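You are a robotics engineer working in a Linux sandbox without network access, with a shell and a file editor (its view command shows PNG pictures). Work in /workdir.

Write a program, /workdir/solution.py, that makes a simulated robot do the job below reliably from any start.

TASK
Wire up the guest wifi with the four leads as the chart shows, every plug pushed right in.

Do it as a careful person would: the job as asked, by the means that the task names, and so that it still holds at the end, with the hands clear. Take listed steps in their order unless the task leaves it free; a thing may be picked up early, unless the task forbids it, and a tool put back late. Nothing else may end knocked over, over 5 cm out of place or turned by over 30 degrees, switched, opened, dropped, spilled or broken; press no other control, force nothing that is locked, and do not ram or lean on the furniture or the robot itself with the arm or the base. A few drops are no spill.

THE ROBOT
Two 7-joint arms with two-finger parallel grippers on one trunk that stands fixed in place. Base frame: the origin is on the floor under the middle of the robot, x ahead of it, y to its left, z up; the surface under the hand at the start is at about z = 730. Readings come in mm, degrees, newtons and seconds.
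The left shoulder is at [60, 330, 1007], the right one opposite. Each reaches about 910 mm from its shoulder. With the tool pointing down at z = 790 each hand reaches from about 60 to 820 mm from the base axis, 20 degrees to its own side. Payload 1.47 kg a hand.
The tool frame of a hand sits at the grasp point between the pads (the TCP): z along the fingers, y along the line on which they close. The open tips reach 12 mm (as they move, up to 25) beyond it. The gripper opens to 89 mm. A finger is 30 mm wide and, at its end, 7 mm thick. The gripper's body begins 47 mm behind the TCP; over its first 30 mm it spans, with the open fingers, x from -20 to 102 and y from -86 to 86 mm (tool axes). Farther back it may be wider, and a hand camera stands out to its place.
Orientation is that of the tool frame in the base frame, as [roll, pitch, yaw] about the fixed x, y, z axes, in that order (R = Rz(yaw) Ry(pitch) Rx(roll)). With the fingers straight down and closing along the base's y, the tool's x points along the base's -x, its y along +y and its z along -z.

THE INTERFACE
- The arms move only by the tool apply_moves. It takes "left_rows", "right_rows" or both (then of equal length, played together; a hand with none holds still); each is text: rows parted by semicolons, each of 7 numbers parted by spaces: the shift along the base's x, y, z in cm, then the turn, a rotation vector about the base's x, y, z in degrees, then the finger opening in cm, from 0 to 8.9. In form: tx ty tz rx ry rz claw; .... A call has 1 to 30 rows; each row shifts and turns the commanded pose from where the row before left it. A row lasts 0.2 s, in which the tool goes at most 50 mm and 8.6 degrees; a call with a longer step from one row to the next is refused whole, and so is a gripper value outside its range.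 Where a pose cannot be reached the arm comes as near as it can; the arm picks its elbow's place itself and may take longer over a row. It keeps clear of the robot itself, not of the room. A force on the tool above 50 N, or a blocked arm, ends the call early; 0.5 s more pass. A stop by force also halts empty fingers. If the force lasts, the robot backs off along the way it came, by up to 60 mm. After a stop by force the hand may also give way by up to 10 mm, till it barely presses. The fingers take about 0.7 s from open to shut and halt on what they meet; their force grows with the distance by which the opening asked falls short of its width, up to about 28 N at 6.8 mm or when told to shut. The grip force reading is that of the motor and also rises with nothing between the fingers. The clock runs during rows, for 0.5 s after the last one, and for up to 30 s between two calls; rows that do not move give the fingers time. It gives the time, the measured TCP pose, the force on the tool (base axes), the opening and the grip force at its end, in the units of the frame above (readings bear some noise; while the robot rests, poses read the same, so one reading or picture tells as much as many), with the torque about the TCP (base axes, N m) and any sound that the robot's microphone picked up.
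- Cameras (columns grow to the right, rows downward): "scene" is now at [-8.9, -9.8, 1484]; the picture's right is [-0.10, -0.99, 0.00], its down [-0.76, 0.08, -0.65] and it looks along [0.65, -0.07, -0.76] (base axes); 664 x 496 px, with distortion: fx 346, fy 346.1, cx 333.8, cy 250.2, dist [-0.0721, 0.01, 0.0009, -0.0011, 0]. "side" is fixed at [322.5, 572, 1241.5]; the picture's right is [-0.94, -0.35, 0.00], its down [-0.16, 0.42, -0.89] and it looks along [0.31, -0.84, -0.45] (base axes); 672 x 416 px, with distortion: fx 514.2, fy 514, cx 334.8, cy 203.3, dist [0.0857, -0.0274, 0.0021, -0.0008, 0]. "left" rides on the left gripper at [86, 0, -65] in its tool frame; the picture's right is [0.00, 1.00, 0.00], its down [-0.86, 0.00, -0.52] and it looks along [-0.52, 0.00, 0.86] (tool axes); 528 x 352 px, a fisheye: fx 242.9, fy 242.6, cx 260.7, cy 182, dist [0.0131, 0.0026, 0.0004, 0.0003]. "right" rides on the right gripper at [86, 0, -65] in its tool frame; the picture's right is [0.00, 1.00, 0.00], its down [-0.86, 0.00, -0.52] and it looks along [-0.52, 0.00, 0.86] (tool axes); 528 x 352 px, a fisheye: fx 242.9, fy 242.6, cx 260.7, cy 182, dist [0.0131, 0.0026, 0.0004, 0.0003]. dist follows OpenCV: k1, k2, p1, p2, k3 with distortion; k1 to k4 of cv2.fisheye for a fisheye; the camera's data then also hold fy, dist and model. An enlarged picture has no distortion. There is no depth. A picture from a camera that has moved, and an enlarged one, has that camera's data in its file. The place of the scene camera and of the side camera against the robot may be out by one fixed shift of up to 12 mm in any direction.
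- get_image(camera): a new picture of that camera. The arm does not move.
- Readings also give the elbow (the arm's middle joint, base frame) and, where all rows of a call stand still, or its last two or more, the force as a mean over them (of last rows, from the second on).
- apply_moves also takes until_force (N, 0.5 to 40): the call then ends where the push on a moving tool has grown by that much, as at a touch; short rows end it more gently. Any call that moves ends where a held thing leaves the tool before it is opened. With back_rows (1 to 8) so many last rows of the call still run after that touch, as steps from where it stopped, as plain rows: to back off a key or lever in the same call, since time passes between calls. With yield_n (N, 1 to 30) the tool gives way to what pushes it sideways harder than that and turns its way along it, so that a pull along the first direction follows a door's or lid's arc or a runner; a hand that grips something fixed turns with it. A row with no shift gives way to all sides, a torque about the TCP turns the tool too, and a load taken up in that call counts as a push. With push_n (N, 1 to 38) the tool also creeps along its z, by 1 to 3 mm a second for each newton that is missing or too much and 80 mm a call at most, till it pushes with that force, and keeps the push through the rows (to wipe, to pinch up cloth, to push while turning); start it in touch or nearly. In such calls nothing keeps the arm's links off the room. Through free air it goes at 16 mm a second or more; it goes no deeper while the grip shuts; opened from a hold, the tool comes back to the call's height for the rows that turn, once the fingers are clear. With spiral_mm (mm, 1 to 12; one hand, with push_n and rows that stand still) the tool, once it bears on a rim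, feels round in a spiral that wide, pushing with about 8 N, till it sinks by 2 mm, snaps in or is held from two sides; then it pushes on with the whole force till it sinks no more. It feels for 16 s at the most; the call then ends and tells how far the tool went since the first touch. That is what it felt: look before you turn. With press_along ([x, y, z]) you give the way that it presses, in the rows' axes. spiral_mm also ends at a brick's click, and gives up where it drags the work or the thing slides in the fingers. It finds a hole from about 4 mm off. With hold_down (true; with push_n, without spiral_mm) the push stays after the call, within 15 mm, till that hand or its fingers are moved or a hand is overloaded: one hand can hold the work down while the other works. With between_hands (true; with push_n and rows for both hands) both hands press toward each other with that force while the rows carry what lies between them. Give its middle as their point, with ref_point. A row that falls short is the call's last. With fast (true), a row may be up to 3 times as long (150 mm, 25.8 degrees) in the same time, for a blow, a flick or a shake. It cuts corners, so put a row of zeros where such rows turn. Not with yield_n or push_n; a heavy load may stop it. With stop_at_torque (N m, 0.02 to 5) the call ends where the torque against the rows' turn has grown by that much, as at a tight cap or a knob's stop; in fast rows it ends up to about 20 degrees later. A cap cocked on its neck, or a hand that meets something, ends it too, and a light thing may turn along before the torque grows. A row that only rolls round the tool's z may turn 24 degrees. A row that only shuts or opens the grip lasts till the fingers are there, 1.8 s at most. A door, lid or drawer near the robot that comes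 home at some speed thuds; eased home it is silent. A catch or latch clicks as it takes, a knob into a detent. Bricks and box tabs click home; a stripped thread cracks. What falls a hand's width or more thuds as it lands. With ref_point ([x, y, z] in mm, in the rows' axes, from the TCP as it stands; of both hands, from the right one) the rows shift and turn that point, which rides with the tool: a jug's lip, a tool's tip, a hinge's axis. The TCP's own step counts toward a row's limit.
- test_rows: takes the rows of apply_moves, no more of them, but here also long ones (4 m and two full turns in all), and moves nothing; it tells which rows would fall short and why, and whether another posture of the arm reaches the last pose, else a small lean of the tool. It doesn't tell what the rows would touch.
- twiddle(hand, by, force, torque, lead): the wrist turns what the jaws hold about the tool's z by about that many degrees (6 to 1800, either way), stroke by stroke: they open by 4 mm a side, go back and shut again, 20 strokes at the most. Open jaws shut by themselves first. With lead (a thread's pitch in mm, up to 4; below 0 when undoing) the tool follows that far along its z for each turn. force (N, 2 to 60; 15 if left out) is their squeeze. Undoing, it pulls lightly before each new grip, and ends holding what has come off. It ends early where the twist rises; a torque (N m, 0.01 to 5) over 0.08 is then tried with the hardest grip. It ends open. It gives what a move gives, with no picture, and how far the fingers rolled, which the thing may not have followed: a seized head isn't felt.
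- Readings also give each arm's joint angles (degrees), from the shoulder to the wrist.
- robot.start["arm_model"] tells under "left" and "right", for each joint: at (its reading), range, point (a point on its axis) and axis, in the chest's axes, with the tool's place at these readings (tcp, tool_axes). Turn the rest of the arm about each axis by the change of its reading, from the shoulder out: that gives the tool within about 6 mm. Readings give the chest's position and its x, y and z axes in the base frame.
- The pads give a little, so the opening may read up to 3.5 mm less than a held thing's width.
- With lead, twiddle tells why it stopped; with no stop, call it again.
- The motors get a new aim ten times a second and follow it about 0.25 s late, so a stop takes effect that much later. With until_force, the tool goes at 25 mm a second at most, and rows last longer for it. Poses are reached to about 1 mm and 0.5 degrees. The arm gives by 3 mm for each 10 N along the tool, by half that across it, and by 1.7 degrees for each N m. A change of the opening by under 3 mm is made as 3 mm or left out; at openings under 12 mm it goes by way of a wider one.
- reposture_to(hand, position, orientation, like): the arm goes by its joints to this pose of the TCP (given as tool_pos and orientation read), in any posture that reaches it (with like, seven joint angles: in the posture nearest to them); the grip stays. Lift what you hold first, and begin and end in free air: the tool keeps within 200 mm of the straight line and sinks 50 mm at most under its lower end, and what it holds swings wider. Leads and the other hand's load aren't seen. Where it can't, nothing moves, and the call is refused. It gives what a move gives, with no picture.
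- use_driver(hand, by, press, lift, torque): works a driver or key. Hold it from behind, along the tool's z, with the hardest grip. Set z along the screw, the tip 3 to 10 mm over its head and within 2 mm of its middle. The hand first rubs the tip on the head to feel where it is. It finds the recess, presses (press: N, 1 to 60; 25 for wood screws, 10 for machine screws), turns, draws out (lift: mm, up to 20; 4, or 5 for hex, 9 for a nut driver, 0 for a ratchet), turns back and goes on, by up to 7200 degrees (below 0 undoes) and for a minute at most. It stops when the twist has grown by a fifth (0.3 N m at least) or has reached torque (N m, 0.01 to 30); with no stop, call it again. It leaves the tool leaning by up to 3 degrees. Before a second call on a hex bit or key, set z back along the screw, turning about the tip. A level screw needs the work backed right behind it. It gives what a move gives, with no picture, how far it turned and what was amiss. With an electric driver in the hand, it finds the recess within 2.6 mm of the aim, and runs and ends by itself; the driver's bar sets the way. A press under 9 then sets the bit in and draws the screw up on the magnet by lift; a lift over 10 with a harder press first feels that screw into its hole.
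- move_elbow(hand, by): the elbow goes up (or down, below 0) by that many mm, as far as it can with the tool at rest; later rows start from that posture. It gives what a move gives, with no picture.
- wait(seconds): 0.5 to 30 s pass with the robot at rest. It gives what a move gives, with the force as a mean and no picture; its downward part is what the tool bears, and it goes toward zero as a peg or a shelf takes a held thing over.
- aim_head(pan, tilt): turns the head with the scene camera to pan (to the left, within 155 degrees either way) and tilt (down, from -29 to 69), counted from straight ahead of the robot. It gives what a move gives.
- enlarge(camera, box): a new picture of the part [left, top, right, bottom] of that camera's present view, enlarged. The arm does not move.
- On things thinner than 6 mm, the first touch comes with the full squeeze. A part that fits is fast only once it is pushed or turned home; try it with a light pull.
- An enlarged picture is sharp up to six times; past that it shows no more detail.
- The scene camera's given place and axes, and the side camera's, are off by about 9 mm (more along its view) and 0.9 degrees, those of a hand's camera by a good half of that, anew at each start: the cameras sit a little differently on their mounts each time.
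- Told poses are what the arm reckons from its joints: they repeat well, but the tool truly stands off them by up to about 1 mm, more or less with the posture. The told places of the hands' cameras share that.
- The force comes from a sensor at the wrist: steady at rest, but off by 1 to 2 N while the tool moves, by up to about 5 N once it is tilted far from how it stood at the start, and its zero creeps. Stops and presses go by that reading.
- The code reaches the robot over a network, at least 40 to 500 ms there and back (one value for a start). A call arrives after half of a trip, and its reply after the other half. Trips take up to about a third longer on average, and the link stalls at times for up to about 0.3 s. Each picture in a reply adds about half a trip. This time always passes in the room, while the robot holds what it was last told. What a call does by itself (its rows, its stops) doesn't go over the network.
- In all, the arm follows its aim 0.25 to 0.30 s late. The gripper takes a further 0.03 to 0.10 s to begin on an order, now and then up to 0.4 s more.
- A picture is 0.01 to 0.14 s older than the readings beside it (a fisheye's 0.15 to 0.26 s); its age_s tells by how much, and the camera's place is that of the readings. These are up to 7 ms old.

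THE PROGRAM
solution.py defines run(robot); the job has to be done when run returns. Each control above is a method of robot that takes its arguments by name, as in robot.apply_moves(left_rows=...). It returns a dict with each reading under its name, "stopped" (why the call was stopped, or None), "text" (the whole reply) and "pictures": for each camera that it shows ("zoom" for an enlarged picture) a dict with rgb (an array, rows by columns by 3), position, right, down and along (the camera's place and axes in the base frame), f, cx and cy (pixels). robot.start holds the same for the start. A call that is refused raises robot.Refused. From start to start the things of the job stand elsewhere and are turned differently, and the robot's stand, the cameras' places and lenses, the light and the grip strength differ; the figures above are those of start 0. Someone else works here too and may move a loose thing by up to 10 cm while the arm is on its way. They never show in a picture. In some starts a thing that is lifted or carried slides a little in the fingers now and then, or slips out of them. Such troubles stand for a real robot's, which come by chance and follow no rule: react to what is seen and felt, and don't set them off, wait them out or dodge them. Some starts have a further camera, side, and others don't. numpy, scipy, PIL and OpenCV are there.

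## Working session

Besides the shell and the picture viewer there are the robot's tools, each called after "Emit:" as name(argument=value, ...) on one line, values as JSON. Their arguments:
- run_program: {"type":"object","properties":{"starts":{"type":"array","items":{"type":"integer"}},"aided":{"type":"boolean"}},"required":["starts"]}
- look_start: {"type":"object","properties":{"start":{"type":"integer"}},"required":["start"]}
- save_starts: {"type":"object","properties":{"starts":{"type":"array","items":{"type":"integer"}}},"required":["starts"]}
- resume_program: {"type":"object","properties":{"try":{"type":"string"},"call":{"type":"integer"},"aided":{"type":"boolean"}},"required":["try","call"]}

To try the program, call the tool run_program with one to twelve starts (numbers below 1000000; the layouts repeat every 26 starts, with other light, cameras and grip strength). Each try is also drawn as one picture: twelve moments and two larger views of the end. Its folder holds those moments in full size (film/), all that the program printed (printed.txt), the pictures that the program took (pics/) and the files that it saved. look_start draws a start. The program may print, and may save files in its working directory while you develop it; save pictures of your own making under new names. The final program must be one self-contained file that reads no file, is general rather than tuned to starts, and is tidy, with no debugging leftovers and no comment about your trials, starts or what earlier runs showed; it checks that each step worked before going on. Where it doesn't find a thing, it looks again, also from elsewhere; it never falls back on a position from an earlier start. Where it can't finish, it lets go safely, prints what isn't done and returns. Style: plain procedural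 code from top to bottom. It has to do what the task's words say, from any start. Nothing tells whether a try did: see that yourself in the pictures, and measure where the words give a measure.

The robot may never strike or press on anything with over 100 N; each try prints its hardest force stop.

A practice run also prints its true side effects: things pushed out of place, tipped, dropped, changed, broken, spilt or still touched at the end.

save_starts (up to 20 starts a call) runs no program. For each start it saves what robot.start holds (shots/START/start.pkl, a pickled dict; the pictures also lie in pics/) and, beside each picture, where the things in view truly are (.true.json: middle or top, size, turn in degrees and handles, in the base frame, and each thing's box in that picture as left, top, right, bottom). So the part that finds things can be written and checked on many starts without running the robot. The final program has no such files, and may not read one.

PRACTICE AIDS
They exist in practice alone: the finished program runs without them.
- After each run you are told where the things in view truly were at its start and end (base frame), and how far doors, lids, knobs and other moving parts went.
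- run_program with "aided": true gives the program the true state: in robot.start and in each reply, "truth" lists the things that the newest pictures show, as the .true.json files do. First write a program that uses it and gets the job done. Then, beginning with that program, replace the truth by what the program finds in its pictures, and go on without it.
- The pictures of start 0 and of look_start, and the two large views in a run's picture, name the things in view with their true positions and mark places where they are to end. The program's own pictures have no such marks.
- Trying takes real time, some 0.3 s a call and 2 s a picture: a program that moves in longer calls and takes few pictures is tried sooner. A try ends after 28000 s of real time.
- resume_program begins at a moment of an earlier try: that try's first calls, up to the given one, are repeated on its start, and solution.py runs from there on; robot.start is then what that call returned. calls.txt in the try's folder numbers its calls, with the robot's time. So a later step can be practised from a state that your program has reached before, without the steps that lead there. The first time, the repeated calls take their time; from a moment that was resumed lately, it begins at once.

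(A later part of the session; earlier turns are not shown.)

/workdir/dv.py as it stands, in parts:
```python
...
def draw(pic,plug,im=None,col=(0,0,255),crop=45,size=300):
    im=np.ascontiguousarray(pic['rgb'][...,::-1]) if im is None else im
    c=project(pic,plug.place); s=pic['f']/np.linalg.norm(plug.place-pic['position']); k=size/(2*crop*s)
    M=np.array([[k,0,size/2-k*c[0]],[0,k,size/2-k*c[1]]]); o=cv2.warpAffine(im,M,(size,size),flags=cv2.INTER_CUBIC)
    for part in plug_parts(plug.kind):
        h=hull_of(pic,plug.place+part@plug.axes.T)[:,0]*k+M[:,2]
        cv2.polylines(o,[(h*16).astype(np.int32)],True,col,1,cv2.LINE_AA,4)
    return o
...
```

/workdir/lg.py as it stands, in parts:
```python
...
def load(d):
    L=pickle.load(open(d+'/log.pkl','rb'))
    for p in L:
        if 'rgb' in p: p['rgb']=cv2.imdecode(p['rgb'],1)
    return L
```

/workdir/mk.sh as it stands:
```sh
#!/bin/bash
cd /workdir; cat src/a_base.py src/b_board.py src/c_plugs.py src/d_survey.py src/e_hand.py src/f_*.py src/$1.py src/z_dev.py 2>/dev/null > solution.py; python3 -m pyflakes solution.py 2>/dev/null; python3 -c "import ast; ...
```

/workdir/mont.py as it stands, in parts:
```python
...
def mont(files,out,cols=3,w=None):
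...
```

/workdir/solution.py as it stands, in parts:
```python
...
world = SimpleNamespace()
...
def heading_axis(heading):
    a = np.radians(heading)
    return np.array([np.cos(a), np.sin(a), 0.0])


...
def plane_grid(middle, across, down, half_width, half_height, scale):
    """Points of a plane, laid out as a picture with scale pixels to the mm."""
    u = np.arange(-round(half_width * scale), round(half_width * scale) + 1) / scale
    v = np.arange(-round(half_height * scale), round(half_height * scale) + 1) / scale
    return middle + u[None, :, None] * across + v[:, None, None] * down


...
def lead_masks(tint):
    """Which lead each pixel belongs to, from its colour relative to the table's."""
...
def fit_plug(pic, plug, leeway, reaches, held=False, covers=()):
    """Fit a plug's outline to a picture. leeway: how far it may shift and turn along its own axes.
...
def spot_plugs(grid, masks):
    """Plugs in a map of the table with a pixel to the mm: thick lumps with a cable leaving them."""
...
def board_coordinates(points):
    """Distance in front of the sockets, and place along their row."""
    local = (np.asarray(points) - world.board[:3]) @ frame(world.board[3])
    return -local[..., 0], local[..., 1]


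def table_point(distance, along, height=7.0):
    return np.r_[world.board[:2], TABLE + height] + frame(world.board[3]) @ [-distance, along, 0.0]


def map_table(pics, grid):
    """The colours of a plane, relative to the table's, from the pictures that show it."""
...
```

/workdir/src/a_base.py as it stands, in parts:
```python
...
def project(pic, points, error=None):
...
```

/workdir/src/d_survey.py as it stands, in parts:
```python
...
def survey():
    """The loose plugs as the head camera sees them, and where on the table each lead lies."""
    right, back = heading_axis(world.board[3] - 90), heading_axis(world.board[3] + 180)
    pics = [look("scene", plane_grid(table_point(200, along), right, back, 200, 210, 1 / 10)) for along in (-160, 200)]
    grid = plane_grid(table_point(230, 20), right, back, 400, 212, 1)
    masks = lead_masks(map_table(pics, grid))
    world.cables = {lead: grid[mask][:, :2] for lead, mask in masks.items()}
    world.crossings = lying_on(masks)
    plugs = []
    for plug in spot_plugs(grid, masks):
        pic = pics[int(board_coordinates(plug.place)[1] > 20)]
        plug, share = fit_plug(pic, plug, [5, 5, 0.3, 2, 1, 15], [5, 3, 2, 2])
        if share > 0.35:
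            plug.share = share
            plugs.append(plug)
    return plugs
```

```bash
cd /workdir && cat src/f_plan.py src/m_v2.py src/z_dev.py lg.py dv.py
```

```text
# ---------------------------------------------------------------- choosing the next step

def loop_points(lead):
    """Where a lead runs once both its plugs are in, from its left socket to its right one."""
    left, right = (SOCKETS[index][2] for index in LEADS[lead])
    angles = np.linspace(0, np.pi, 41)
    return np.array([table_point(25 + 125 * abs(np.sin(angle)) ** 0.8, (left + right + (left - right) * np.cos(angle)) / 2)[:2]
                     for angle in angles])


def distance_to(points, places):
    """How far each place is from the nearest of the points."""
    return cKDTree(points).query(np.asarray(places)[..., :2])[0] if len(points) else np.full(np.shape(places)[:-1], 999.0)


def assign(seen):
    """Give each loose plug its socket, and the anchor that its cable comes from."""
    loose = []
    for lead, sockets in LEADS.items():
        free = [index for index in sockets if index not in world.seated]
        own = sorted((plug for plug in seen if plug.lead == lead), key=lambda plug: -plug.share)[:len(free)]
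        own.sort(key=lambda plug: -board_coordinates(plug.place)[1])
        if len(own) == 1 and len(free) == 2 and wrap(heading_of(own[0]) - world.board[3]) < 0:
            free.reverse()
        for plug, index in zip(own, free):
            other = sum(sockets) - index
            plug.index, plug.kind, plug.side = index, SOCKETS[index][1], 1 if index == sockets[0] else -1
            plug.partner = next((mate for mate in own if mate is not plug), None)
            plug.anchor = (table_point(38, SOCKETS[other][2]) if other in world.seated else
                           plug.partner.place if plug.partner else plug.place - CABLE[lead] * plug.axes[:, 0])
            loose.append(plug)
    return loose


def others_of(lead):
    return np.concatenate([points for name, points in world.cables.items() if name != lead])


def finger_points(place, axes):
    """Spots of the table that the fingers come down on."""
    spots = np.array([[a, b, 0] for a in (-20, -11, -2, 6) for b in (-17, -11, 11, 17)])
    return np.asarray(place)[..., None, :] + spots @ np.swapaxes(axes, -1, -2)


def loops_over(lead, places, seated):
    """How much the other leads' loops, finished or still to come, are in the way at these places."""
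    amount = np.zeros(np.shape(places)[:-1])
    for name, sockets in LEADS.items():
        if name != lead and (set(sockets) <= world.seated) == seated:
            amount += np.clip((42 - distance_to(loop_points(name), places)) / 15, 0, 1)
    return amount


def free_spot(plug):
    """The best place and heading near a plug to lay it down."""
    right, back = heading_axis(world.board[3] - 90), heading_axis(world.board[3] + 180)
    places = plane_grid(table_point(212, 30), right, back, 276, 132, 1 / 12).reshape(-1, 3)
    chords = places - plug.anchor
    headings = wrap(np.degrees(np.arctan2(chords[:, 1], chords[:, 0])), world.board[3] + 90 * plug.side)
    headings = np.clip(headings, *(world.board[3] + 90 * plug.side + np.array([-35, 35])))
    axes = np.array([frame(heading) for heading in headings])
    room = distance_to(others_of(plug.lead), finger_points(places, axes)).min(1)
    span = np.linalg.norm(chords, axis=1) / CABLE[plug.lead]
    longest = 1.12 if plug.partner else 0.98
    cost = (np.linalg.norm(places - plug.place, axis=1) / 60 + 4 * np.clip((16 - room) / 10, 0, 1)
            + 6 * loops_over(plug.lead, places, True) + 3 * loops_over(plug.lead, places, False)
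            + 60 * np.maximum(span - longest, 0) + 12 * np.maximum(longest - 0.25 - span, 0))
    return places[cost.argmin()], headings[cost.argmin()]


def insertion_cost(plug, loose):
    """How much trouble it makes for the other plugs if this one goes in now."""
    loop = loop_points(plug.lead)
    if plug.partner:
        loop = loop[:14] if plug.side > 0 else loop[-14:]
    cost = 5 * sum(np.clip((40 - distance_to(loop, other.place)) / 15, 0, 1) for other in loose if other.lead != plug.lead)
    cost += sum(2 * ((other.lead, plug.lead) in world.crossings) for other in loose) / 2
    if plug.partner:
        anchor = table_point(38, SOCKETS[plug.index][2])
        chord = plug.partner.place - anchor
        span = np.clip(np.linalg.norm(chord), 0.9 * CABLE[plug.lead], CABLE[plug.lead])
        along = board_coordinates(anchor + span * chord / np.linalg.norm(chord))[1]
        cost += 1 + np.clip(max(-245 - along, along - 300) / 5, 0, 12)
        cost += 1.5 * (abs(SOCKETS[plug.index][2]) < abs(SOCKETS[plug.partner.index][2]))
    return cost + 0.25 * list(LEADS).index(plug.lead)


def plans_for(plug, loose):
    """All ways to put a plug in or to lay it aside, each with its cost."""
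    heading = wrap(heading_of(plug), world.board[3] + 90 * plug.side)
    place, axes, spot = np.r_[plug.place[:2], TABLE + 7], frame(heading), free_spot(plug)
    crowded = np.clip((6 - distance_to(others_of(plug.lead), finger_points(place, axes))) / 4, 0, 1).mean()
    neighbours = [other.place[:2] + ahead * other.axes[:2, 0] for other in loose if other is not plug for ahead in (-10, 0, 10, 20)]
    base = 1.0 * (crowded > 0) + 3 * crowded + 8 * (distance_to(neighbours, finger_points(place, axes)).min() < 11)
    base += 4 * loops_over(plug.lead, place, True)
    in_the_way = loops_over(plug.lead, place, False) - loops_over(plug.lead, spot[0], False) > 0.4
    way = np.linspace(place, spot[0], 12)
    height = SOCKET_Z + 24 if loops_over(plug.lead, way, True).max() > 0.3 else TABLE + 30
    ways = [(False, tilt, 0, 0) for tilt in (10, 18, 25)]
    ways += [(True, tilt, roll, backward) for tilt in (0, 15) for roll in (0, -12, 12, -20, 20, -27, 27) for backward in (0, -180 * plug.side)]
    for aside, tilt, roll, backward in ways:
        grip = grip_pose(tilt, roll, backward, 2.0 if aside else 7.0)
        goal = (spot[0], frame(spot[1])) if aside else plug_pose(plug.index, 14)
        poses = with_grip(place, axes, grip), with_grip(*goal, grip)
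        if not clear_of_boxes(poses[0]):
            continue
        for hand in SIDE:
            reach = max(stretch(hand, pose) for pose in poses)
            turn = max(wrist_turn(hand, place, heading + backward), aside * wrist_turn(hand, spot[0], spot[1] + backward))
            if reach > 0.97 or turn > 170:
                continue
            cost = base + 8 * max(reach - 0.85, 0) + max(turn - 150, 0) / 20 + abs(roll) / 20 + abs(backward) / 180
            cost += tilt / 12 + ((4.5 if in_the_way else 6.0) if aside else insertion_cost(plug, loose) - 0.8)
            cost += 3 * world.tries[plug.index, aside] + 0.7 * world.tries[plug.index, hand]
            yield SimpleNamespace(cost=cost, hand=hand, plug=plug, index=plug.index, heading=heading, aside=aside, tilt=tilt,
                                  roll=roll, backward=backward, grip=grip, spot=spot, height=height)


def reachable(plan):
    """Ask the robot whether the arm gets through a plan's poses."""
    hand, place, heading = plan.hand, plan.plug.place, plan.heading
    view = viewing_pose(place, heading + plan.backward, 22, 220, 90)
    goal = plan.spot if plan.aside else (plug_pose(plan.index, -24)[0], world.board[3])
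    path = [(place, frame(heading))] + carry_path(place, heading, *goal, SOCKET_Z + 24, 30)
    path.append((goal[0], frame(goal[1])) if plan.aside else plug_pose(plan.index, 22))
    poses = swing_path(world.aim[hand], view, heading + plan.backward, 45) + [with_grip(*pose, plan.grip) for pose in path]
    rows = rows_through(world.aim[hand], poses, PLUG_OPENING, 1000, 90)
    text = call("test_rows", **{hand + "_rows": rows_text(rows)})["text"]
    if "fall short" in text: note("short", hand, plan.index, plan.heading, plan.tilt, len(rows), text[:150])
    return "fall short" not in text


def choose(loose):
    plans = [plan for plug in loose for plan in plans_for(plug, loose)]
    direct = {plan.index for plan in plans if not plan.aside}
    for plan in plans:
        if plan.aside and plan.index not in direct:
            plan.cost += insertion_cost(plan.plug, loose) / 3 - 2.5
    plans.sort(key=lambda plan: plan.cost)
    best = {}
    for plan in plans: best.setdefault((plan.index, "aside" if plan.aside else "in"), round(float(plan.cost), 1))
    note("costs", " ".join("%d%s:%.1f" % (k[0], k[1][0], v) for k, v in best.items()), world.crossings)
    return next((plan for plan in plans[:25] if reachable(plan)), None)


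def run(robot):
    begin(robot)
    find_board()
    world.seated, world.tries = set(), Counter()
    for turn in range(18):
        loose = assign(survey())
        note("SURVEY", turn, [(p.index, np.round(board_coordinates(p.place)).astype(int).tolist(), round(heading_of(p))) for p in loose])
        plan = choose(loose)
        if plan is None:
            break
        note("CHOSE", plan.hand, plan.plug.lead, plan.index, "aside" if plan.aside else "in", plan.heading, plan.tilt, plan.roll, plan.backward, np.array(board_coordinates(plan.spot[0])), plan.spot[1])
        world.tries.update([(plan.index, plan.aside), (plan.index, plan.hand)])
        work(plan)
        park(plan.hand)
    print("seated", sorted(world.seated), turn, [h for h in world.heard if "snap" not in h])

import pickle as _pk, time as _tm
_LOG = []
def _fmt(v):
    if isinstance(v, np.ndarray): return "[" + " ".join("%.1f" % x for x in v.ravel()) + "]"
    if isinstance(v, (float, np.floating)): return "%.2f" % v
    if isinstance(v, (list, tuple)): return "(" + " ".join(_fmt(x) for x in v) + ")"
    return str(v)
def note(*a):
    with open("notes.txt", "a") as f: f.write("%d %.0f " % (_N[0], world.now["t"]) + " ".join(_fmt(v) for v in a) + "\n")
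_N = [0]
_call = call
def call(name, **a):
    r = _call(name, **a); _N[0] += 1
    for k, p in r.get("pictures", {}).items():
        import sys
        f = sys._getframe(1); tags = []
        while f and f.f_code.co_name != "run": tags.append(f.f_code.co_name); f = f.f_back
        q = dict(p, camera=a.get("camera"), tags=tags, truth=r.get("truth"), t=world.now["t"], tool={h: tool_pose(h) for h in SIDE},
                 opening={h: world.now[h + "_opening"] for h in SIDE}, mount={c: v.copy() for c, v in world.mount.items()}, board=getattr(world, "board", None), note=getattr(world, "note", None), n=_N[0])
        q["rgb"] = cv2.imencode(".png", p["rgb"])[1]
        _LOG.append(q)
    return r
_run = run
def run(robot):
    try:
        _run(robot)
    finally:
        _pk.dump(_LOG, open("log.pkl", "wb"))
import pickle, cv2, glob, numpy as np
def load(d):
    L=pickle.load(open(d+'/log.pkl','rb'))
    for p in L:
        if 'rgb' in p: p['rgb']=cv2.imdecode(p['rgb'],1)
    return L
from lg import *; from mont import mont
import glob as _g
for _f in ['a_base','b_board','c_plugs']: exec(open('/workdir/src/%s.py'%_f).read())
def tplugs(tr):
    out=[]
    for t in tr or []:
        if 'plug' in t['name']:
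            h=t['yaw']+90; out.append((t['name'],np.array(t['centre'])+heading_axis(h)*(24-t['size'][2]/2),wrap(h),t))
    return out
def draw(pic,plug,im=None,col=(0,0,255),crop=45,size=300):
    im=np.ascontiguousarray(pic['rgb'][...,::-1]) if im is None else im
    c=project(pic,plug.place); s=pic['f']/np.linalg.norm(plug.place-pic['position']); k=size/(2*crop*s)
    M=np.array([[k,0,size/2-k*c[0]],[0,k,size/2-k*c[1]]]); o=cv2.warpAffine(im,M,(size,size),flags=cv2.INTER_CUBIC)
    for part in plug_parts(plug.kind):
        h=hull_of(pic,plug.place+part@plug.axes.T)[:,0]*k+M[:,2]
        cv2.polylines(o,[(h*16).astype(np.int32)],True,col,1,cv2.LINE_AA,4)
    return o
def runs(p): return sorted(_g.glob('/workdir/runs/%s_start*'%p), key=lambda s:int(s.split('start')[1]))
```

```bash
cd /workdir && cat t5.py t2.py mont.py pushes.py t3.py t4.py; ls runs; ls shots | head -40
```

```text
from lg import *
import time,sys
src=open('solution.py').read(); exec(src[:src.index('import pickle as _pk')])
def note(*a): print('   ',*a)
for d in sorted(glob.glob('runs/01[01]_start*'), key=lambda s:int(s.split('start')[1])):
    L=load(d); world.mount=L[-1]['mount']; world.board=L[-1]['board']; world.seated=set(); world.tries=Counter()
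    pics=[L[-1],L[-2]]
    def look(c,p): return pics.pop(0)
    def reachable(p): return True
    t0=time.time(); loose=assign(survey()); plan=choose(loose)
    print(d,len(loose),plan.hand,plan.index,plan.aside,plan.tilt,plan.roll,np.round(board_coordinates(plan.plug.place)),np.round(board_coordinates(plan.spot[0])),round(time.time()-t0,1))
from dv import *
import time
ims=[];E=[]
for d in runs('01[01]'):
    L=load(d); world.mount=L[-1]['mount']; world.board=L[-1]['board']
    G=plane_grid(np.array([world.board[0]-215,world.board[1]+40,TABLE+7]),heading_axis(-90),heading_axis(180),400,200,1)
    top=np.zeros(G.shape,np.float32)
    for p in L[-2:]:
        px=project(p,G); m=in_picture(p,px); top[m]=sample(p['rgb'].astype(np.float32),px)[m]
    mat=np.median(top.reshape(-1,3),0)
    t0=time.time(); P=spot_plugs(G,lead_masks(blur(top,.7)/mat))
    T=tplugs(L[-1]['truth']+L[-2]['truth']); o=[]
    for q in P:
        p=max(L[-2:],key=lambda p:-np.abs(project(p,q.place)[0]-332)); p['mat']=mat
        f,sh=fit_plug(p,q,[5,5,.3,2,1,15],[5,3,2])
        t=min(T,key=lambda t:np.linalg.norm(t[1]-q.place))
        E.append(np.r_[(q.place-t[1])[:2],wrap(heading_of(q)-t[2]),(f.place-t[1])[:2],wrap(heading_of(f)-t[2]),sh]); o.append('%s %.2f'%(q.lead[:3],sh))
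        if d.endswith(('t7','t4','t0')): ims.append(draw(p,f,size=200))
    e=np.array(E[-len(P):])
    print(d[-7:],len(P),o,e[:,3:6].mean(0).round(1),np.abs(e[:,3:6]).max(0).round(1),np.abs(e[:,2]).max().round(),round(time.time()-t0,1))
mont(ims,'v/a.png',8,200)
import sys,cv2,numpy as np
def mont(files,out,cols=3,w=None):
    ims=[cv2.imread(f) if isinstance(f,str) else f for f in files]
    if w is None: w=max(i.shape[1] for i in ims)
    ims=[cv2.resize(i,(w,int(i.shape[0]*w/i.shape[1])),interpolation=cv2.INTER_CUBIC if w>i.shape[1] else cv2.INTER_AREA) for i in ims]
    h=max(i.shape[0] for i in ims)
    rows=(len(ims)+cols-1)//cols
    M=np.zeros((rows*h,cols*w,3),np.uint8)
    for k,i in enumerate(ims):
        M[k//cols*h:k//cols*h+i.shape[0],k%cols*w:k%cols*w+w]=i
    cv2.imwrite(out,M)
if __name__=='__main__':
    mont(sys.argv[4:],sys.argv[1],int(sys.argv[2]),int(sys.argv[3]) or None)
import sys,re,glob
for d in sorted(glob.glob('runs/%s_start*'%sys.argv[1]), key=lambda s:int(s.split('start')[1])):
    cur=None;out=[]
    for l in open(d+'/notes.txt'):
        w=l.split()
        if w[2]=='CHOSE': cur=[d.split('start')[1],w[3][0],w[4],w[5],[]]; out.append(cur)
        if w[2]=='push':
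            v=[[float(x) for x in g.split()] for g in re.findall(r'\[(.*?)\]',l)]
            cur[4].append((v,'snap' in l))
    for c in out:
        if c[4]:
            v=c[4][-1][0]
            print(*c[:4],' '.join('%.1f@%.0f'%(x[0][0],-x[1][0]) for x,_ in c[4]),'SNAP' if c[4][-1][1] else 'no','| off',v[0][1:],'F',v[1][1:])
from dv import *
import sys
ims=[]
for d in runs('012')[:2]:
    L=load(d)
    for p in L:
        if 'inspect' in p['tags']: 
            im=p['rgb'][...,::-1].copy(); cv2.putText(im,str(p['n']),(5,30),0,1,(0,0,255),2); ims.append(im)
mont(ims[:24],'v/a.png',8,220)
ims=[]
for d in runs('012')[:2]:
    L=load(d)
    for p in L:
        if 'look_in_hand' in p['tags']: 
            im=p['rgb'][...,::-1].copy(); cv2.putText(im,str(p['n']),(5,30),0,1,(0,0,255),2); ims.append(im)
mont(ims[:24],'v/b.png',6,290)
from dv import *
import sys
ims=[]
for d in runs(sys.argv[1])[int(sys.argv[2]):int(sys.argv[3])]:
    L=load(d)
    for p in L:
        if 'look_in_hand' in p['tags']:
            world.mount=p['mount']; g=p['note']['grip']; t,R=p['tool'][p['camera']]; ax=R@g[1].T; pl=t-ax@g[0]
            dd=p['board'][0]-pl[0]
            if pl[2]>760 and dd<30: continue
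            lead=p['note']['lead']; kind=p['note'].get('kind') or {'blue':'network','yellow':'network','black':'round'}.get(lead)
            best=None
            for kind in [kind] if kind else ['usb','small']:
                q=SimpleNamespace(lead=lead,kind=kind,place=pl,axes=ax)
                f=search_plug(p,q,plane_grid(np.zeros(3),np.array([1.,0,0]),np.array([0,1.,0]),8,2,2).reshape(-1,3),[[0,a,0] for a in(-12,-6,0,6,12)],True)
                f,sh=fit_plug(p,f,[2,1,2,1,5,1],[1.5,1,.7,.7],True)
                if best is None or sh>best[1]: best=f,sh
            f,sh=best
            e=(f.place-pl)@ax; r=Rotation.from_matrix(ax.T@f.axes).as_rotvec(degrees=True)
            print(d[-7:],p['n'],p['camera'][0],lead,f.kind,e.round(1),r.round(1),round(sh,2))
            ims.append(draw(p,f,crop=32,size=290))
mont(ims[:18],'v/a.png',6,290)
002_start1
004_start0
005_start0
006_start0
007_start0
008_start0
009_start0
010_start1
011_start0
011_start10
011_start11
011_start12
011_start2
011_start3
011_start4
011_start5
011_start6
011_start7
011_start8
011_start9
012_start1
012_start10
012_start3
012_start5
013_start1
013_start3
013_start5
0
1
10
11
12
13
14
15
16
17
18
19
2
20
21
22
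23
24
25
26
27
28
29
3
30
31
32
33
34
35
36
37
38
39
4
5
6
7
8
9
```

View /workdir/start0/pics/000_scene.png

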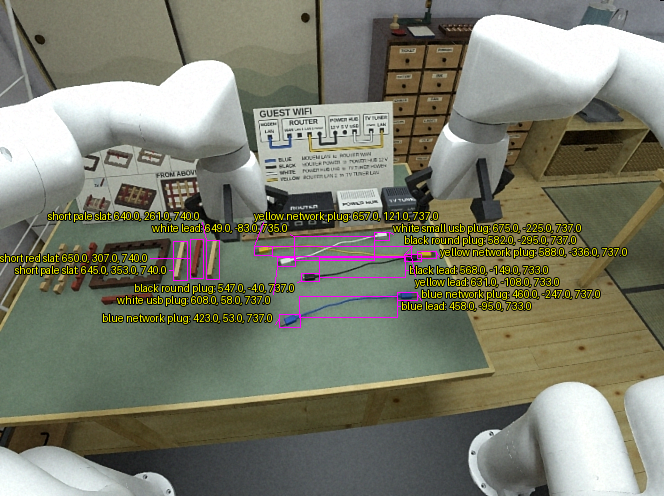

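```bash
cd /workdir && cat > t6.py <<'EOF'
from lg import *
from mont import mont
import time,sys
src=open('solution.py').read(); exec(src[:src.index('import pickle as _pk')])
from dv import draw
import dv
def note(*a): print('   ',*a)
ims=[]
for d in sorted(glob.glob('runs/01[01]_start*'), key=lambda s:int(s.split('start')[1])):
    L=load(d); world.mount=L[-1]['mount']; world.board=L[-1]['board']; dv.world.mount=world.mount
    pics=[L[-1],L[-2]]
    right, back = heading_axis(world.board[3] - 90), heading_axis(world.board[3] + 180)
    grid = plane_grid(table_point(230, 20), right, back, 400, 212, 1)
    masks = lead_masks(map_table(pics, grid))
    o=[]
    for plug in spot_plugs(grid, masks):
        pic = pics[int(board_coordinates(plug.place)[1] > 20)]
        f, share = fit_plug(pic, plug, [5, 5, 0.3, 2, 1, 15], [5, 3, 2, 2])
        o.append('%s %.2f %.0f'%(plug.lead[:3],share,board_coordinates(plug.place)[1]))
        if share<0.5: ims.append(draw(pic,f))
    print(d[-7:],o)
if ims: mont(ims,'v/a.png',4,300)
EOF
python3 t6.py
```

```text
_start0 ['blu 0.95 -151', 'blu 0.99 142', 'bla 0.82 -199', 'bla 0.94 85', 'whi 0.90 -133', 'whi 0.94 149', 'yel 0.78 210', 'yel 0.95 -240']
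_start1 ['blu 0.94 -144', 'blu 0.87 155', 'bla 0.82 217', 'bla 0.84 -63', 'whi 0.90 108', 'whi 0.94 -183', 'yel 0.82 -159', 'yel 0.79 299']
_start2 ['blu 0.96 -46', 'blu 0.93 253', 'bla 0.90 95', 'bla 0.82 -190', 'whi 0.43 61', 'whi 0.86 -230', 'yel 0.87 -230', 'yel 0.93 228']
_start3 ['blu 0.90 227', 'blu 0.93 -62', 'bla 0.77 -164', 'bla 0.92 121', 'whi 0.92 104', 'whi 0.89 -187', 'yel 0.82 203', 'yel 0.78 -256']
_start4 ['blu 0.85 288', 'blu 0.94 -3', 'bla 0.75 164', 'bla 0.84 -116', 'whi 0.95 -225', 'whi 0.95 64', 'yel 0.81 -166', 'yel 0.88 290']
_start5 ['blu 0.97 -18', 'blu 0.94 282', 'bla 0.72 150', 'bla 0.92 -129', 'whi 0.91 -250', 'whi 0.00 36', 'yel 0.90 -207', 'yel 0.89 250']
_start6 ['blu 0.90 256', 'blu 0.00 -40', 'bla 0.83 -138', 'bla 0.87 151', 'whi 0.91 -162', 'whi 0.94 127', 'yel 0.78 -226', 'yel 0.82 228']
_start7 ['blu 0.90 22', 'blu 0.91 317', 'bla 0.87 181', 'bla 0.95 -102', 'whi 0.89 -186', 'whi 0.93 90', 'yel 0.86 203', 'yel 0.87 -249']
_start8 ['blu 0.95 -26', 'blu 0.98 270', 'bla 0.82 168', 'bla 0.86 -111', 'whi 0.92 38', 'whi 0.91 -250', 'yel 0.95 -207', 'yel 0.88 248']
_start9 ['blu 0.90 272', 'blu 0.95 -11', 'bla 0.92 76', 'bla 0.92 -204', 'whi 0.45 27', 'whi 0.94 -264', 'yel 0.91 -246', 'yel 0.88 211']
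start10 ['blu 0.95 -72', 'blu 0.93 223', 'bla 0.86 225', 'bla 0.92 -34', 'whi 0.92 75', 'whi 0.89 -204', 'yel 0.83 259', 'yel 0.84 -194']
start11 ['blu 0.94 246', 'blu 0.93 -50', 'bla 0.81 175', 'bla 0.63 -111', 'whi 0.91 107', 'whi 0.92 -182', 'yel 0.89 287', 'yel 0.86 -171']
start12 ['blu 0.95 -188', 'blu 0.88 112', 'bla 0.83 175', 'bla 0.79 -99', 'whi 0.95 47', 'whi 0.91 -244', 'yel 0.75 -216', 'yel 0.79 240']
```

```bash
cd /workdir && python3 - <<'EOF'
import re
s=open('src/d_survey.py').read()
s=s.replace("right, back, 200, 210, 1 / 10)) for along in (-160, 200)]","right, back, 220, 210, 1 / 10)) for along in (-160, 200)]")
s=s.replace("pic = pics[int(board_coordinates(plug.place)[1] > 20)]","pic = min(pics, key=lambda pic: abs(project(pic, plug.place)[0] / pic[\"rgb\"].shape[1] - 0.5))")
open('src/d_survey.py','w').write(s)
EOF
./mk.sh m_v2; python3 t5.py | grep -v costs
```

```text
runs/011_start0 8 right 5 False 10 0 [ 132. -201.] [ 176. -186.] 1.1
runs/010_start1 8 right 5 False 10 0 [195. -65.] [176.   6.] 0.9
runs/011_start2 8 right 8 False 10 0 [ 105. -230.] [ 152. -210.] 1.1
runs/011_start3 8 right 5 False 10 0 [ 148. -165.] [ 200. -150.] 0.9
runs/011_start4 8 left 0 False 10 0 [163. 290.] [212. 270.] 0.9
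runs/011_start5 8 right 5 False 10 0 [ 144. -132.] [ 200. -102.] 0.9
runs/011_start6 8 left 5 False 10 0 [ 160. -139.] [ 188. -126.] 0.9
runs/011_start7 8 right 8 False 10 0 [  68. -186.] [ 176. -174.] 0.9
runs/011_start8 8 right 9 False 10 0 [  80. -209.] [ 176. -210.] 0.9
runs/011_start9 8 right 5 False 10 0 [ 206. -206.] [ 200. -186.] 0.9
runs/011_start10 8 right 5 False 10 0 [227. -35.] [224. -18.] 0.9
runs/011_start11 8 right 4 False 10 0 [121. 178.] [152. 126.] 0.8
runs/011_start12 8 right 8 False 10 0 [ 101. -245.] [ 140. -222.] 0.8
```

Emit:
run_program(starts=[0,1,2,3,4,5,6,8,9,10])

```text
start 0: the program ran to its end; ended at 940 s after 550 calls; force stops 0; side effects: none; picture: runs/014_start0/film.png
truly, at the start (base frame, mm): blue lead middle [458.0, -95.0, 733.0]; blue network plug middle [423.0, 53.0, 737.0], turned 20.0 degrees; blue network plug middle [460.0, -247.0, 737.0], turned 176.0 degrees; black lead middle [568.0, -149.0, 733.0]; black round plug middle [547.0, -4.0, 737.0], turned 3.0 degrees; black round plug middle [582.0, -295.0, 737.0], turned -179.0 degrees; white lead middle [649.0, -83.0, 735.0]; white usb plug middle [608.0, 58.0, 737.0], turned 14.0 degrees; white small usb plug middle [675.0, -225.0, 737.0], turned -176.0 degrees; yellow lead middle [631.0, -108.0, 733.0]; yellow network plug middle [657.0, 121.0, 737.0], turned 9.0 degrees; yellow network plug middle [588.0, -336.0, 737.0], turned 172.0 degrees; short pale slat middle [640.0, 261.0, 740.0], turned -1.0 degrees; short red slat middle [650.0, 307.0, 740.0], turned 0.0 degrees; short pale slat middle [645.0, 353.0, 740.0], turned 1.0 degrees
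truly, at the end (base frame, mm): blue lead middle [618.0, 93.0, 765.0]; blue network plug middle [702.0, 132.0, 776.0], turned -91.0 degrees; blue network plug middle [702.0, 55.0, 776.0], turned -90.0 degrees; black lead middle [621.0, -93.0, 766.0]; black round plug middle [701.0, -65.0, 776.0], turned -90.0 degrees; black round plug middle [701.0, -128.0, 776.0], turned -90.0 degrees; white lead middle [621.0, -236.0, 764.0]; white usb plug middle [700.0, -206.0, 775.0], turned -90.0 degrees; white small usb plug middle [699.0, -275.0, 776.0], turned -89.0 degrees; yellow lead middle [547.0, -207.0, 744.0]; yellow network plug middle [524.0, -13.0, 742.0], turned -69.0 degrees; yellow network plug middle [702.0, -319.0, 776.0], turned -90.0 degrees; short red slat middle [528.0, 470.0, 740.0], turned -90.0 degrees; short pale slat middle [645.0, 353.0, 740.0], turned 1.0 degrees; pot stand frame middle [650.0, 490.0, 740.0], turned -90.0 degrees; short red slat middle [650.0, 307.0, 740.0], turned 0.0 degrees
seated [0, 1, 4, 5, 7, 8, 9] 17 []

start 1: the program ran to its end; ended at 846 s after 402 calls; force stops 0; side effects: none; picture: runs/014_start1/film.png
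truly, at the start (base frame, mm): blue lead middle [496.0, -37.0, 733.0]; blue network plug middle [488.0, 116.0, 737.0], turned 3.0 degrees; blue network plug middle [503.0, -191.0, 737.0], turned -174.0 degrees; black lead middle [548.0, 35.0, 733.0]; black round plug middle [588.0, 176.0, 737.0], turned -20.0 degrees; black round plug middle [520.0, -109.0, 737.0], turned 173.0 degrees; white lead middle [601.0, -81.0, 733.0]; white usb plug middle [602.0, 66.0, 737.0], turned -1.0 degrees; white small usb plug middle [598.0, -226.0, 737.0], turned 179.0 degrees; yellow lead middle [662.0, 27.0, 733.0]; yellow network plug middle [652.0, 260.0, 737.0], turned 2.0 degrees; yellow network plug middle [669.0, -207.0, 737.0], turned -178.0 degrees; short pale slat middle [640.0, 311.0, 740.0], turned -1.0 degrees; short red slat middle [650.0, 357.0, 740.0], turned 0.0 degrees
truly, at the end (base frame, mm): blue lead middle [630.0, 111.0, 780.0]; blue network plug middle [702.0, 181.0, 776.0], turned -89.0 degrees; blue network plug middle [701.0, 105.0, 776.0], turned -90.0 degrees; black lead middle [621.0, -41.0, 765.0]; black round plug middle [700.0, -15.0, 775.0], turned -91.0 degrees; black round plug middle [699.0, -79.0, 776.0], turned -89.0 degrees; white lead middle [614.0, -139.0, 749.0]; white usb plug middle [601.0, -1.0, 737.0], turned -7.0 degrees; white small usb plug middle [699.0, -224.0, 776.0], turned -90.0 degrees; yellow lead middle [598.0, -128.0, 746.0]; yellow network plug middle [638.0, 85.0, 739.0], turned -16.0 degrees; yellow network plug middle [702.0, -268.0, 776.0], turned -90.0 degrees; short red slat middle [528.0, 520.0, 740.0], turned -90.0 degrees; short pale slat middle [645.0, 403.0, 740.0], turned 1.0 degrees; short red slat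 middle [650.0, 357.0, 740.0], turned 0.0 degrees; short pale slat middle [640.0, 317.0, 740.0], turned 5.0 degrees
seated [0, 1, 4, 5, 8, 9] 17 []

start 2: the program crashed; ended at 42 s after 24 calls; force stops 0; side effects: none; picture: runs/014_start2/film.png
truly, at the start (base frame, mm): blue lead middle [584.0, 61.0, 733.0]; blue network plug middle [574.0, 214.0, 737.0], turned 3.0 degrees; blue network plug middle [592.0, -93.0, 737.0], turned -177.0 degrees; black lead middle [531.0, -91.0, 733.0]; black round plug middle [549.0, 55.0, 737.0], turned -7.0 degrees; black round plug middle [511.0, -236.0, 737.0], turned 173.0 degrees; white lead middle [613.0, -128.0, 733.0]; white usb plug middle [614.0, 19.0, 737.0], turned -1.0 degrees; white small usb plug middle [609.0, -273.0, 737.0], turned 179.0 degrees; yellow lead middle [656.0, -45.0, 733.0]; yellow network plug middle [644.0, 189.0, 737.0], turned 2.0 degrees; yellow network plug middle [664.0, -278.0, 737.0], turned -178.0 degrees
truly, at the end (base frame, mm): blue lead middle [584.0, 61.0, 733.0]; blue network plug middle [574.0, 214.0, 737.0], turned 3.0 degrees; blue network plug middle [592.0, -93.0, 737.0], turned -177.0 degrees; black lead middle [531.0, -91.0, 733.0]; black round plug middle [549.0, 55.0, 737.0], turned -7.0 degrees; black round plug middle [511.0, -236.0, 737.0], turned 173.0 degrees; white lead middle [613.0, -128.0, 733.0]; white usb plug middle [614.0, 19.0, 737.0], turned -1.0 degrees; white small usb plug middle [609.0, -273.0, 737.0], turned 179.0 degrees; yellow lead middle [656.0, -45.0, 733.0]; yellow network plug middle [644.0, 189.0, 737.0], turned 2.0 degrees; yellow network plug middle [664.0, -278.0, 737.0], turned -178.0 degrees; short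 red slat middle [528.0, 520.0, 740.0], turned -90.0 degrees; short pale slat middle [645.0, 403.0, 740.0], turned 1.0 degrees; short red slat middle [650.0, 357.0, 740.0], turned 0.0 degrees; short pale slat middle [640.0, 311.0, 740.0], turned -1.0 degrees
Traceback (most recent call last):
  File "solution.py", line 1029, in run
    _run(robot)
    ~~~~^^^^^^^
  File "solution.py", line 990, in run
    find_board()
    ~~~~~~~~~~^^
  File "solution.py", line 348, in find_board
    park(hand)
    ~~~~^^^^^^
  File "solution.py", line 168, in park
    call("reposture_to", hand=hand, position=place.tolist(),
    ~~~~^^^^^^^^^^^^^^^^^^^^^^^^^^^^^^^^^^^^^^^^^^^^^^^^^^^^
  File "solution.py", line 1016, in call
    r = _call(name, **a); _N[0] += 1
  File "solution.py", line 116, in call
    reply = getattr(world.robot, name)(**arguments)
Refused: it found no way there; nothing moved

start 3: the program ran to its end; ended at 560 s after 323 calls; force stops 0; side effects: none; picture: runs/014_start3/film.png
truly, at the start (base frame, mm): blue lead middle [518.0, 39.0, 733.0]; blue network plug middle [557.0, 187.0, 737.0], turned -15.0 degrees; blue network plug middle [475.0, -108.0, 737.0], turned 164.0 degrees; black lead middle [510.0, -62.0, 735.0]; black round plug middle [480.0, 81.0, 737.0], turned 16.0 degrees; black round plug middle [517.0, -208.0, 737.0], turned -180.0 degrees; white lead middle [575.0, -84.0, 733.0]; white usb plug middle [573.0, 62.0, 737.0], turned 0.0 degrees; white small usb plug middle [573.0, -229.0, 737.0], turned 180.0 degrees; yellow lead middle [610.0, -70.0, 733.0]; yellow network plug middle [622.0, 164.0, 737.0], turned -3.0 degrees; yellow network plug middle [594.0, -303.0, 737.0], turned 177.0 degrees; short pale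 slat middle [590.0, 311.0, 740.0], turned -1.0 degrees; short red slat middle [600.0, 357.0, 740.0], turned 0.0 degrees; short pale slat middle [595.0, 403.0, 740.0], turned 1.0 degrees
truly, at the end (base frame, mm): blue lead middle [568.0, 143.0, 765.0]; blue network plug middle [652.0, 182.0, 776.0], turned -91.0 degrees; blue network plug middle [652.0, 105.0, 776.0], turned -90.0 degrees; black lead middle [570.0, -40.0, 764.0]; black round plug middle [651.0, -15.0, 775.0], turned -90.0 degrees; black round plug middle [649.0, -78.0, 776.0], turned -89.0 degrees; white lead middle [571.0, -187.0, 766.0]; white usb plug middle [650.0, -156.0, 776.0], turned -90.0 degrees; white small usb plug middle [649.0, -224.0, 776.0], turned -90.0 degrees; yellow lead middle [556.0, -122.0, 750.0]; yellow network plug middle [651.0, 25.0, 776.0], turned -89.0 degrees; yellow network plug middle [652.0, -268.0, 776.0], turned -90.0 degrees; short red slat middle [478.0, 520.0, 740.0], turned -90.0 degrees; short pale slat middle [595.0, 403.0, 740.0], turned 1.0 degrees; short red slat middle [600.0, 357.0, 740.0], turned 0.0 degrees; short pale slat middle [590.0, 311.0, 740.0], turned -1.0 degrees
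seated [0, 1, 3, 4, 5, 7, 8, 9] 9 []

start 4: the program ran to its end; ended at 857 s after 522 calls; force stops 0; side effects: none; picture: runs/014_start4/film.png
truly, at the start (base frame, mm): blue lead middle [518.0, 99.0, 733.0]; blue network plug middle [551.0, 249.0, 737.0], turned -13.0 degrees; blue network plug middle [482.0, -50.0, 737.0], turned 167.0 degrees; black lead middle [558.0, -21.0, 733.0]; black round plug middle [589.0, 123.0, 737.0], turned -13.0 degrees; black round plug middle [524.0, -163.0, 737.0], turned 167.0 degrees; white lead middle [593.0, -123.0, 733.0]; white usb plug middle [577.0, 21.0, 739.0], turned 11.0 degrees; white small usb plug middle [587.0, -268.0, 737.0], turned 174.0 degrees; yellow lead middle [622.0, 19.0, 733.0]; yellow network plug middle [596.0, 251.0, 737.0], turned 6.0 degrees; yellow network plug middle [643.0, -214.0, 737.0], turned -174.0 degrees
truly, at the end (base frame, mm): blue lead middle [620.0, 127.0, 768.0]; blue network plug middle [702.0, 181.0, 776.0], turned -88.0 degrees; blue network plug middle [702.0, 104.0, 775.0], turned -88.0 degrees; black lead middle [621.0, -40.0, 765.0]; black round plug middle [701.0, -15.0, 776.0], turned -90.0 degrees; black round plug middle [700.0, -79.0, 776.0], turned -89.0 degrees; white lead middle [621.0, -187.0, 766.0]; white usb plug middle [700.0, -156.0, 776.0], turned -90.0 degrees; white small usb plug middle [699.0, -224.0, 776.0], turned -90.0 degrees; yellow lead middle [596.0, -112.0, 742.0]; yellow network plug middle [603.0, 113.0, 737.0], turned -9.0 degrees; yellow network plug middle [702.0, -268.0, 776.0], turned -90.0 degrees; short red slat middle [528.0, 520.0, 740.0], turned -90.0 degrees; short pale slat middle [645.0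, 403.0, 740.0], turned 1.0 degrees; short red slat middle [650.0, 357.0, 740.0], turned 0.0 degrees; short pale slat middle [640.0, 311.0, 740.0], turned -1.0 degrees
seated [0, 1, 4, 5, 7, 8, 9] 17 []

start 5: the program ran to its end; ended at 736 s after 416 calls; force stops 0; side effects: none; picture: runs/014_start5/film.png
truly, at the start (base frame, mm): blue lead middle [483.0, -11.0, 733.0]; blue network plug middle [474.0, 142.0, 737.0], turned 3.0 degrees; blue network plug middle [489.0, -164.0, 737.0], turned -177.0 degrees; black lead middle [557.0, -134.0, 733.0]; black round plug middle [577.0, 11.0, 737.0], turned -3.0 degrees; black round plug middle [520.0, -275.0, 737.0], turned 166.0 degrees; white lead middle [549.0, -248.0, 735.0]; white usb plug middle [522.0, -105.0, 737.0], turned 16.0 degrees; white small usb plug middle [541.0, -391.0, 737.0], turned 170.0 degrees; yellow lead middle [608.0, -122.0, 733.0]; yellow network plug middle [584.0, 110.0, 737.0], turned 9.0 degrees; yellow network plug middle [626.0, -355.0, 737.0], turned -175.0 degrees; short pale slat middle [590.0, 211.0, 740.0], turned -1.0 degrees; short red slat middle [600.0, 257.0, 740.0], turned 0.0 degrees
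truly, at the end (base frame, mm): blue lead middle [537.0, 9.0, 749.0]; blue network plug middle [652.0, 82.0, 776.0], turned -90.0 degrees; blue network plug middle [483.0, -126.0, 737.0], turned 175.0 degrees; black lead middle [552.0, -191.0, 746.0]; black round plug middle [498.0, -93.0, 737.0], turned 0.0 degrees; black round plug middle [651.0, -178.0, 776.0], turned -90.0 degrees; white lead middle [582.0, -273.0, 756.0]; white usb plug middle [650.0, -256.0, 776.0], turned -92.0 degrees; white small usb plug middle [649.0, -324.0, 776.0], turned -90.0 degrees; yellow lead middle [557.0, -220.0, 750.0]; yellow network plug middle [652.0, -75.0, 776.0], turned -90.0 degrees; yellow network plug middle [652.0, -368.0, 776.0], turned -90.0 degrees; short red slat middle [478.0, 420.0, 740.0], turned -90.0 degrees; pot stand frame middle [600.0, 440.0, 740.0], turned -90.0 degrees; short pale slat middle [595.0, 303.0, 740.0], turned 1.0 degrees; short red slat middle [600.0, 257.0, 740.0], turned 0.0 degrees
seated [0, 3, 5, 7, 8, 9] 17 []

start 6: the program ran to its end; ended at 829 s after 442 calls; force stops 6, the hardest at 78 N; side effects: none; picture: runs/014_start6/film.png
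truly, at the start (base frame, mm): blue lead middle [491.0, 165.0, 733.0]; blue network plug middle [515.0, 316.0, 737.0], turned -8.0 degrees; blue network plug middle [467.0, 13.0, 737.0], turned 171.0 degrees; black lead middle [536.0, 63.0, 733.0]; black round plug middle [526.0, 209.0, 737.0], turned 1.0 degrees; black round plug middle [555.0, -83.0, 737.0], turned -170.0 degrees; white lead middle [608.0, 39.0, 733.0]; white usb plug middle [586.0, 184.0, 737.0], turned 9.0 degrees; white small usb plug middle [627.0, -105.0, 737.0], turned -172.0 degrees; yellow lead middle [617.0, 58.0, 733.0]; yellow network plug middle [579.0, 288.0, 737.0], turned 10.0 degrees; yellow network plug middle [649.0, -173.0, 737.0], turned -171.0 degrees; short pale slat middle [640.0, 411.0, 740.0], turned -1.0 degrees
truly, at the end (base frame, mm): blue lead middle [609.0, 230.0, 769.0]; blue network plug middle [702.0, 281.0, 777.0], turned -88.0 degrees; blue network plug middle [665.0, 193.0, 738.0], turned -131.0 degrees; black lead middle [625.0, 65.0, 759.0]; black round plug middle [700.0, 85.0, 775.0], turned -91.0 degrees; black round plug middle [701.0, 22.0, 776.0], turned -90.0 degrees; white lead middle [621.0, -86.0, 766.0]; white usb plug middle [700.0, -56.0, 776.0], turned -90.0 degrees; white small usb plug middle [699.0, -124.0, 776.0], turned -90.0 degrees; yellow lead middle [606.0, -20.0, 752.0]; yellow network plug middle [702.0, 125.0, 776.0], turned -90.0 degrees; yellow network plug middle [702.0, -168.0, 776.0], turned -91.0 degrees; short pale slat middle [640.0, 411.0, 740.0], turned -1.0 degrees; short red slat middle [650.0, 457.0, 740.0], turned 0.0 degrees; short pale slat middle [645.0, 503.0, 740.0], turned 1.0 degrees; short red slat middle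 [528.0, 620.0, 740.0], turned -90.0 degrees
seated [0, 1, 3, 4, 5, 7, 8, 9] 17 ['heard: pop']

start 8: the program ran to its end; ended at 701 s after 434 calls; force stops 0; side effects: none; picture: runs/014_start8/film.png
truly, at the start (base frame, mm): blue lead middle [475.0, 29.0, 733.0]; blue network plug middle [449.0, 180.0, 737.0], turned 9.0 degrees; blue network plug middle [498.0, -123.0, 737.0], turned -171.0 degrees; black lead middle [548.0, -61.0, 735.0]; black round plug middle [589.0, 78.0, 737.0], turned -26.0 degrees; black round plug middle [532.0, -207.0, 737.0], turned 177.0 degrees; white lead middle [554.0, -199.0, 734.0]; white usb plug middle [575.0, -54.0, 737.0], turned -10.0 degrees; white small usb plug middle [531.0, -343.0, 737.0], turned 171.0 degrees; yellow lead middle [560.0, -73.0, 733.0]; yellow network plug middle [531.0, 159.0, 737.0], turned 5.0 degrees; yellow network plug middle [584.0, -305.0, 737.0], turned -173.0 degrees; short pale slat middle [590.0, 261.0, 740.0], turned -1.0 degrees; short red slat middle [600.0, 307.0, 740.0], turned 0.0 degrees; short pale slat middle [595.0, 353.0, 740.0], turned 1.0 degrees
truly, at the end (base frame, mm): blue lead middle [570.0, 78.0, 769.0]; blue network plug middle [652.0, 131.0, 776.0], turned -89.0 degrees; blue network plug middle [652.0, 54.0, 775.0], turned -88.0 degrees; black lead middle [571.0, -93.0, 764.0]; black round plug middle [651.0, -65.0, 776.0], turned -90.0 degrees; black round plug middle [650.0, -128.0, 776.0], turned -90.0 degrees; white lead middle [571.0, -237.0, 765.0]; white usb plug middle [650.0, -206.0, 776.0], turned -90.0 degrees; white small usb plug middle [649.0, -274.0, 776.0], turned -90.0 degrees; yellow lead middle [556.0,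 -169.0, 750.0]; yellow network plug middle [652.0, -25.0, 776.0], turned -90.0 degrees; yellow network plug middle [652.0, -318.0, 776.0], turned -91.0 degrees; short red slat middle [478.0, 470.0, 740.0], turned -90.0 degrees; short pale slat middle [595.0, 353.0, 740.0], turned 1.0 degrees; pot stand frame middle [600.0, 490.0, 740.0], turned -90.0 degrees; short red slat middle [600.0, 307.0, 740.0], turned 0.0 degrees
seated [0, 1, 3, 4, 5, 7, 8, 9] 12 []

start 9: the program ran to its end; ended at 784 s after 417 calls; force stops 0; side effects: none; picture: runs/014_start9/film.png
truly, at the start (base frame, mm): blue lead middle [547.0, 87.0, 733.0]; blue network plug middle [597.0, 232.0, 737.0], turned -19.0 degrees; blue network plug middle [495.0, -57.0, 737.0], turned 161.0 degrees; black lead middle [543.0, -107.0, 733.0]; black round plug middle [575.0, 36.0, 737.0], turned -13.0 degrees; black round plug middle [508.0, -250.0, 737.0], turned 167.0 degrees; white lead middle [608.0, -161.0, 733.0]; white usb plug middle [613.0, -14.0, 737.0], turned -3.0 degrees; white small usb plug middle [600.0, -306.0, 737.0], turned 177.0 degrees; yellow lead middle [659.0, -61.0, 733.0]; yellow network plug middle [640.0, 171.0, 737.0], turned 4.0 degrees; yellow network plug middle [675.0, -294.0, 737.0], turned -176.0 degrees
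truly, at the end (base frame, mm): blue lead middle [652.0, 97.0, 778.0]; blue network plug middle [701.0, 181.0, 776.0], turned -87.0 degrees; blue network plug middle [700.0, 104.0, 776.0], turned -89.0 degrees; black lead middle [634.0, -78.0, 769.0]; black round plug middle [700.0, -15.0, 776.0], turned -90.0 degrees; black round plug middle [700.0, -79.0, 776.0], turned -88.0 degrees; white lead middle [625.0, -171.0, 765.0]; white usb plug middle [699.0, -156.0, 776.0], turned -92.0 degrees; white small usb plug middle [699.0, -224.0, 776.0], turned -90.0 degrees; yellow lead middle [591.0, -132.0, 742.0]; yellow network plug middle [658.0, 62.0, 737.0], turned -43.0 degrees; yellow network plug middle [702.0, -268.0, 776.0], turned -90.0 degrees; short red slat middle [528.0, 520.0, 740.0], turned -90.0 degrees; short pale slat middle [645.0, 403.0, 740.0], turned 1.0 degrees; short red slat middle [650.0, 357.0, 740.0], turned 0.0 degrees; short pale slat middle [640.0, 311.0, 740.0], turned -1.0 degrees
seated [0, 1, 4, 5, 7, 8, 9] 16 []

start 10: the program ran to its end; ended at 653 s after 402 calls; force stops 0; side effects: none; picture: runs/014_start10/film.png
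truly, at the start (base frame, mm): blue lead middle [526.0, -17.0, 735.0]; blue network plug middle [497.0, 133.0, 737.0], turned 9.0 degrees; blue network plug middle [546.0, -169.0, 737.0], turned -176.0 degrees; black lead middle [561.0, -5.0, 733.0]; black round plug middle [589.0, 136.0, 737.0], turned -1.0 degrees; black round plug middle [487.0, -129.0, 737.0], turned 142.0 degrees; white lead middle [571.0, -158.0, 733.0]; white usb plug middle [610.0, -17.0, 737.0], turned -14.0 degrees; white small usb plug middle [527.0, -297.0, 737.0], turned 163.0 degrees; yellow lead middle [620.0, -61.0, 733.0]; yellow network plug middle [653.0, 170.0, 737.0], turned -9.0 degrees; yellow network plug middle [576.0, -290.0, 737.0], turned 171.0 degrees
truly, at the end (base frame, mm): blue lead middle [602.0, 65.0, 748.0]; blue network plug middle [702.0, 132.0, 776.0], turned -91.0 degrees; blue network plug middle [608.0, -67.0, 751.0], turned -157.0 degrees; black lead middle [630.0, -69.0, 765.0]; black round plug middle [700.0, -64.0, 775.0], turned -93.0 degrees; black round plug middle [700.0, -128.0, 776.0], turned -90.0 degrees; white lead middle [610.0, -193.0, 751.0]; white usb plug middle [617.0, -62.0, 737.0], turned -28.0 degrees; white small usb plug middle [699.0, -273.0, 775.0], turned -92.0 degrees; yellow lead middle [609.0, -179.0, 748.0]; yellow network plug middle [702.0, -25.0, 776.0], turned -90.0 degrees; yellow network plug middle [702.0, -318.0, 776.0], turned -90.0 degrees; short red slat middle [528.0, 470.0, 740.0], turned -90.0 degrees; short pale slat middle [645.0, 353.0, 740.0], turned 1.0 degrees; pot stand frame middle [650.0, 490.0, 740.0], turned -90.0 degrees; short red slat middle [650.0, 307.0, 740.0], turned 0.0 degrees
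seated [0, 3, 4, 5, 8, 9] 17 []
```

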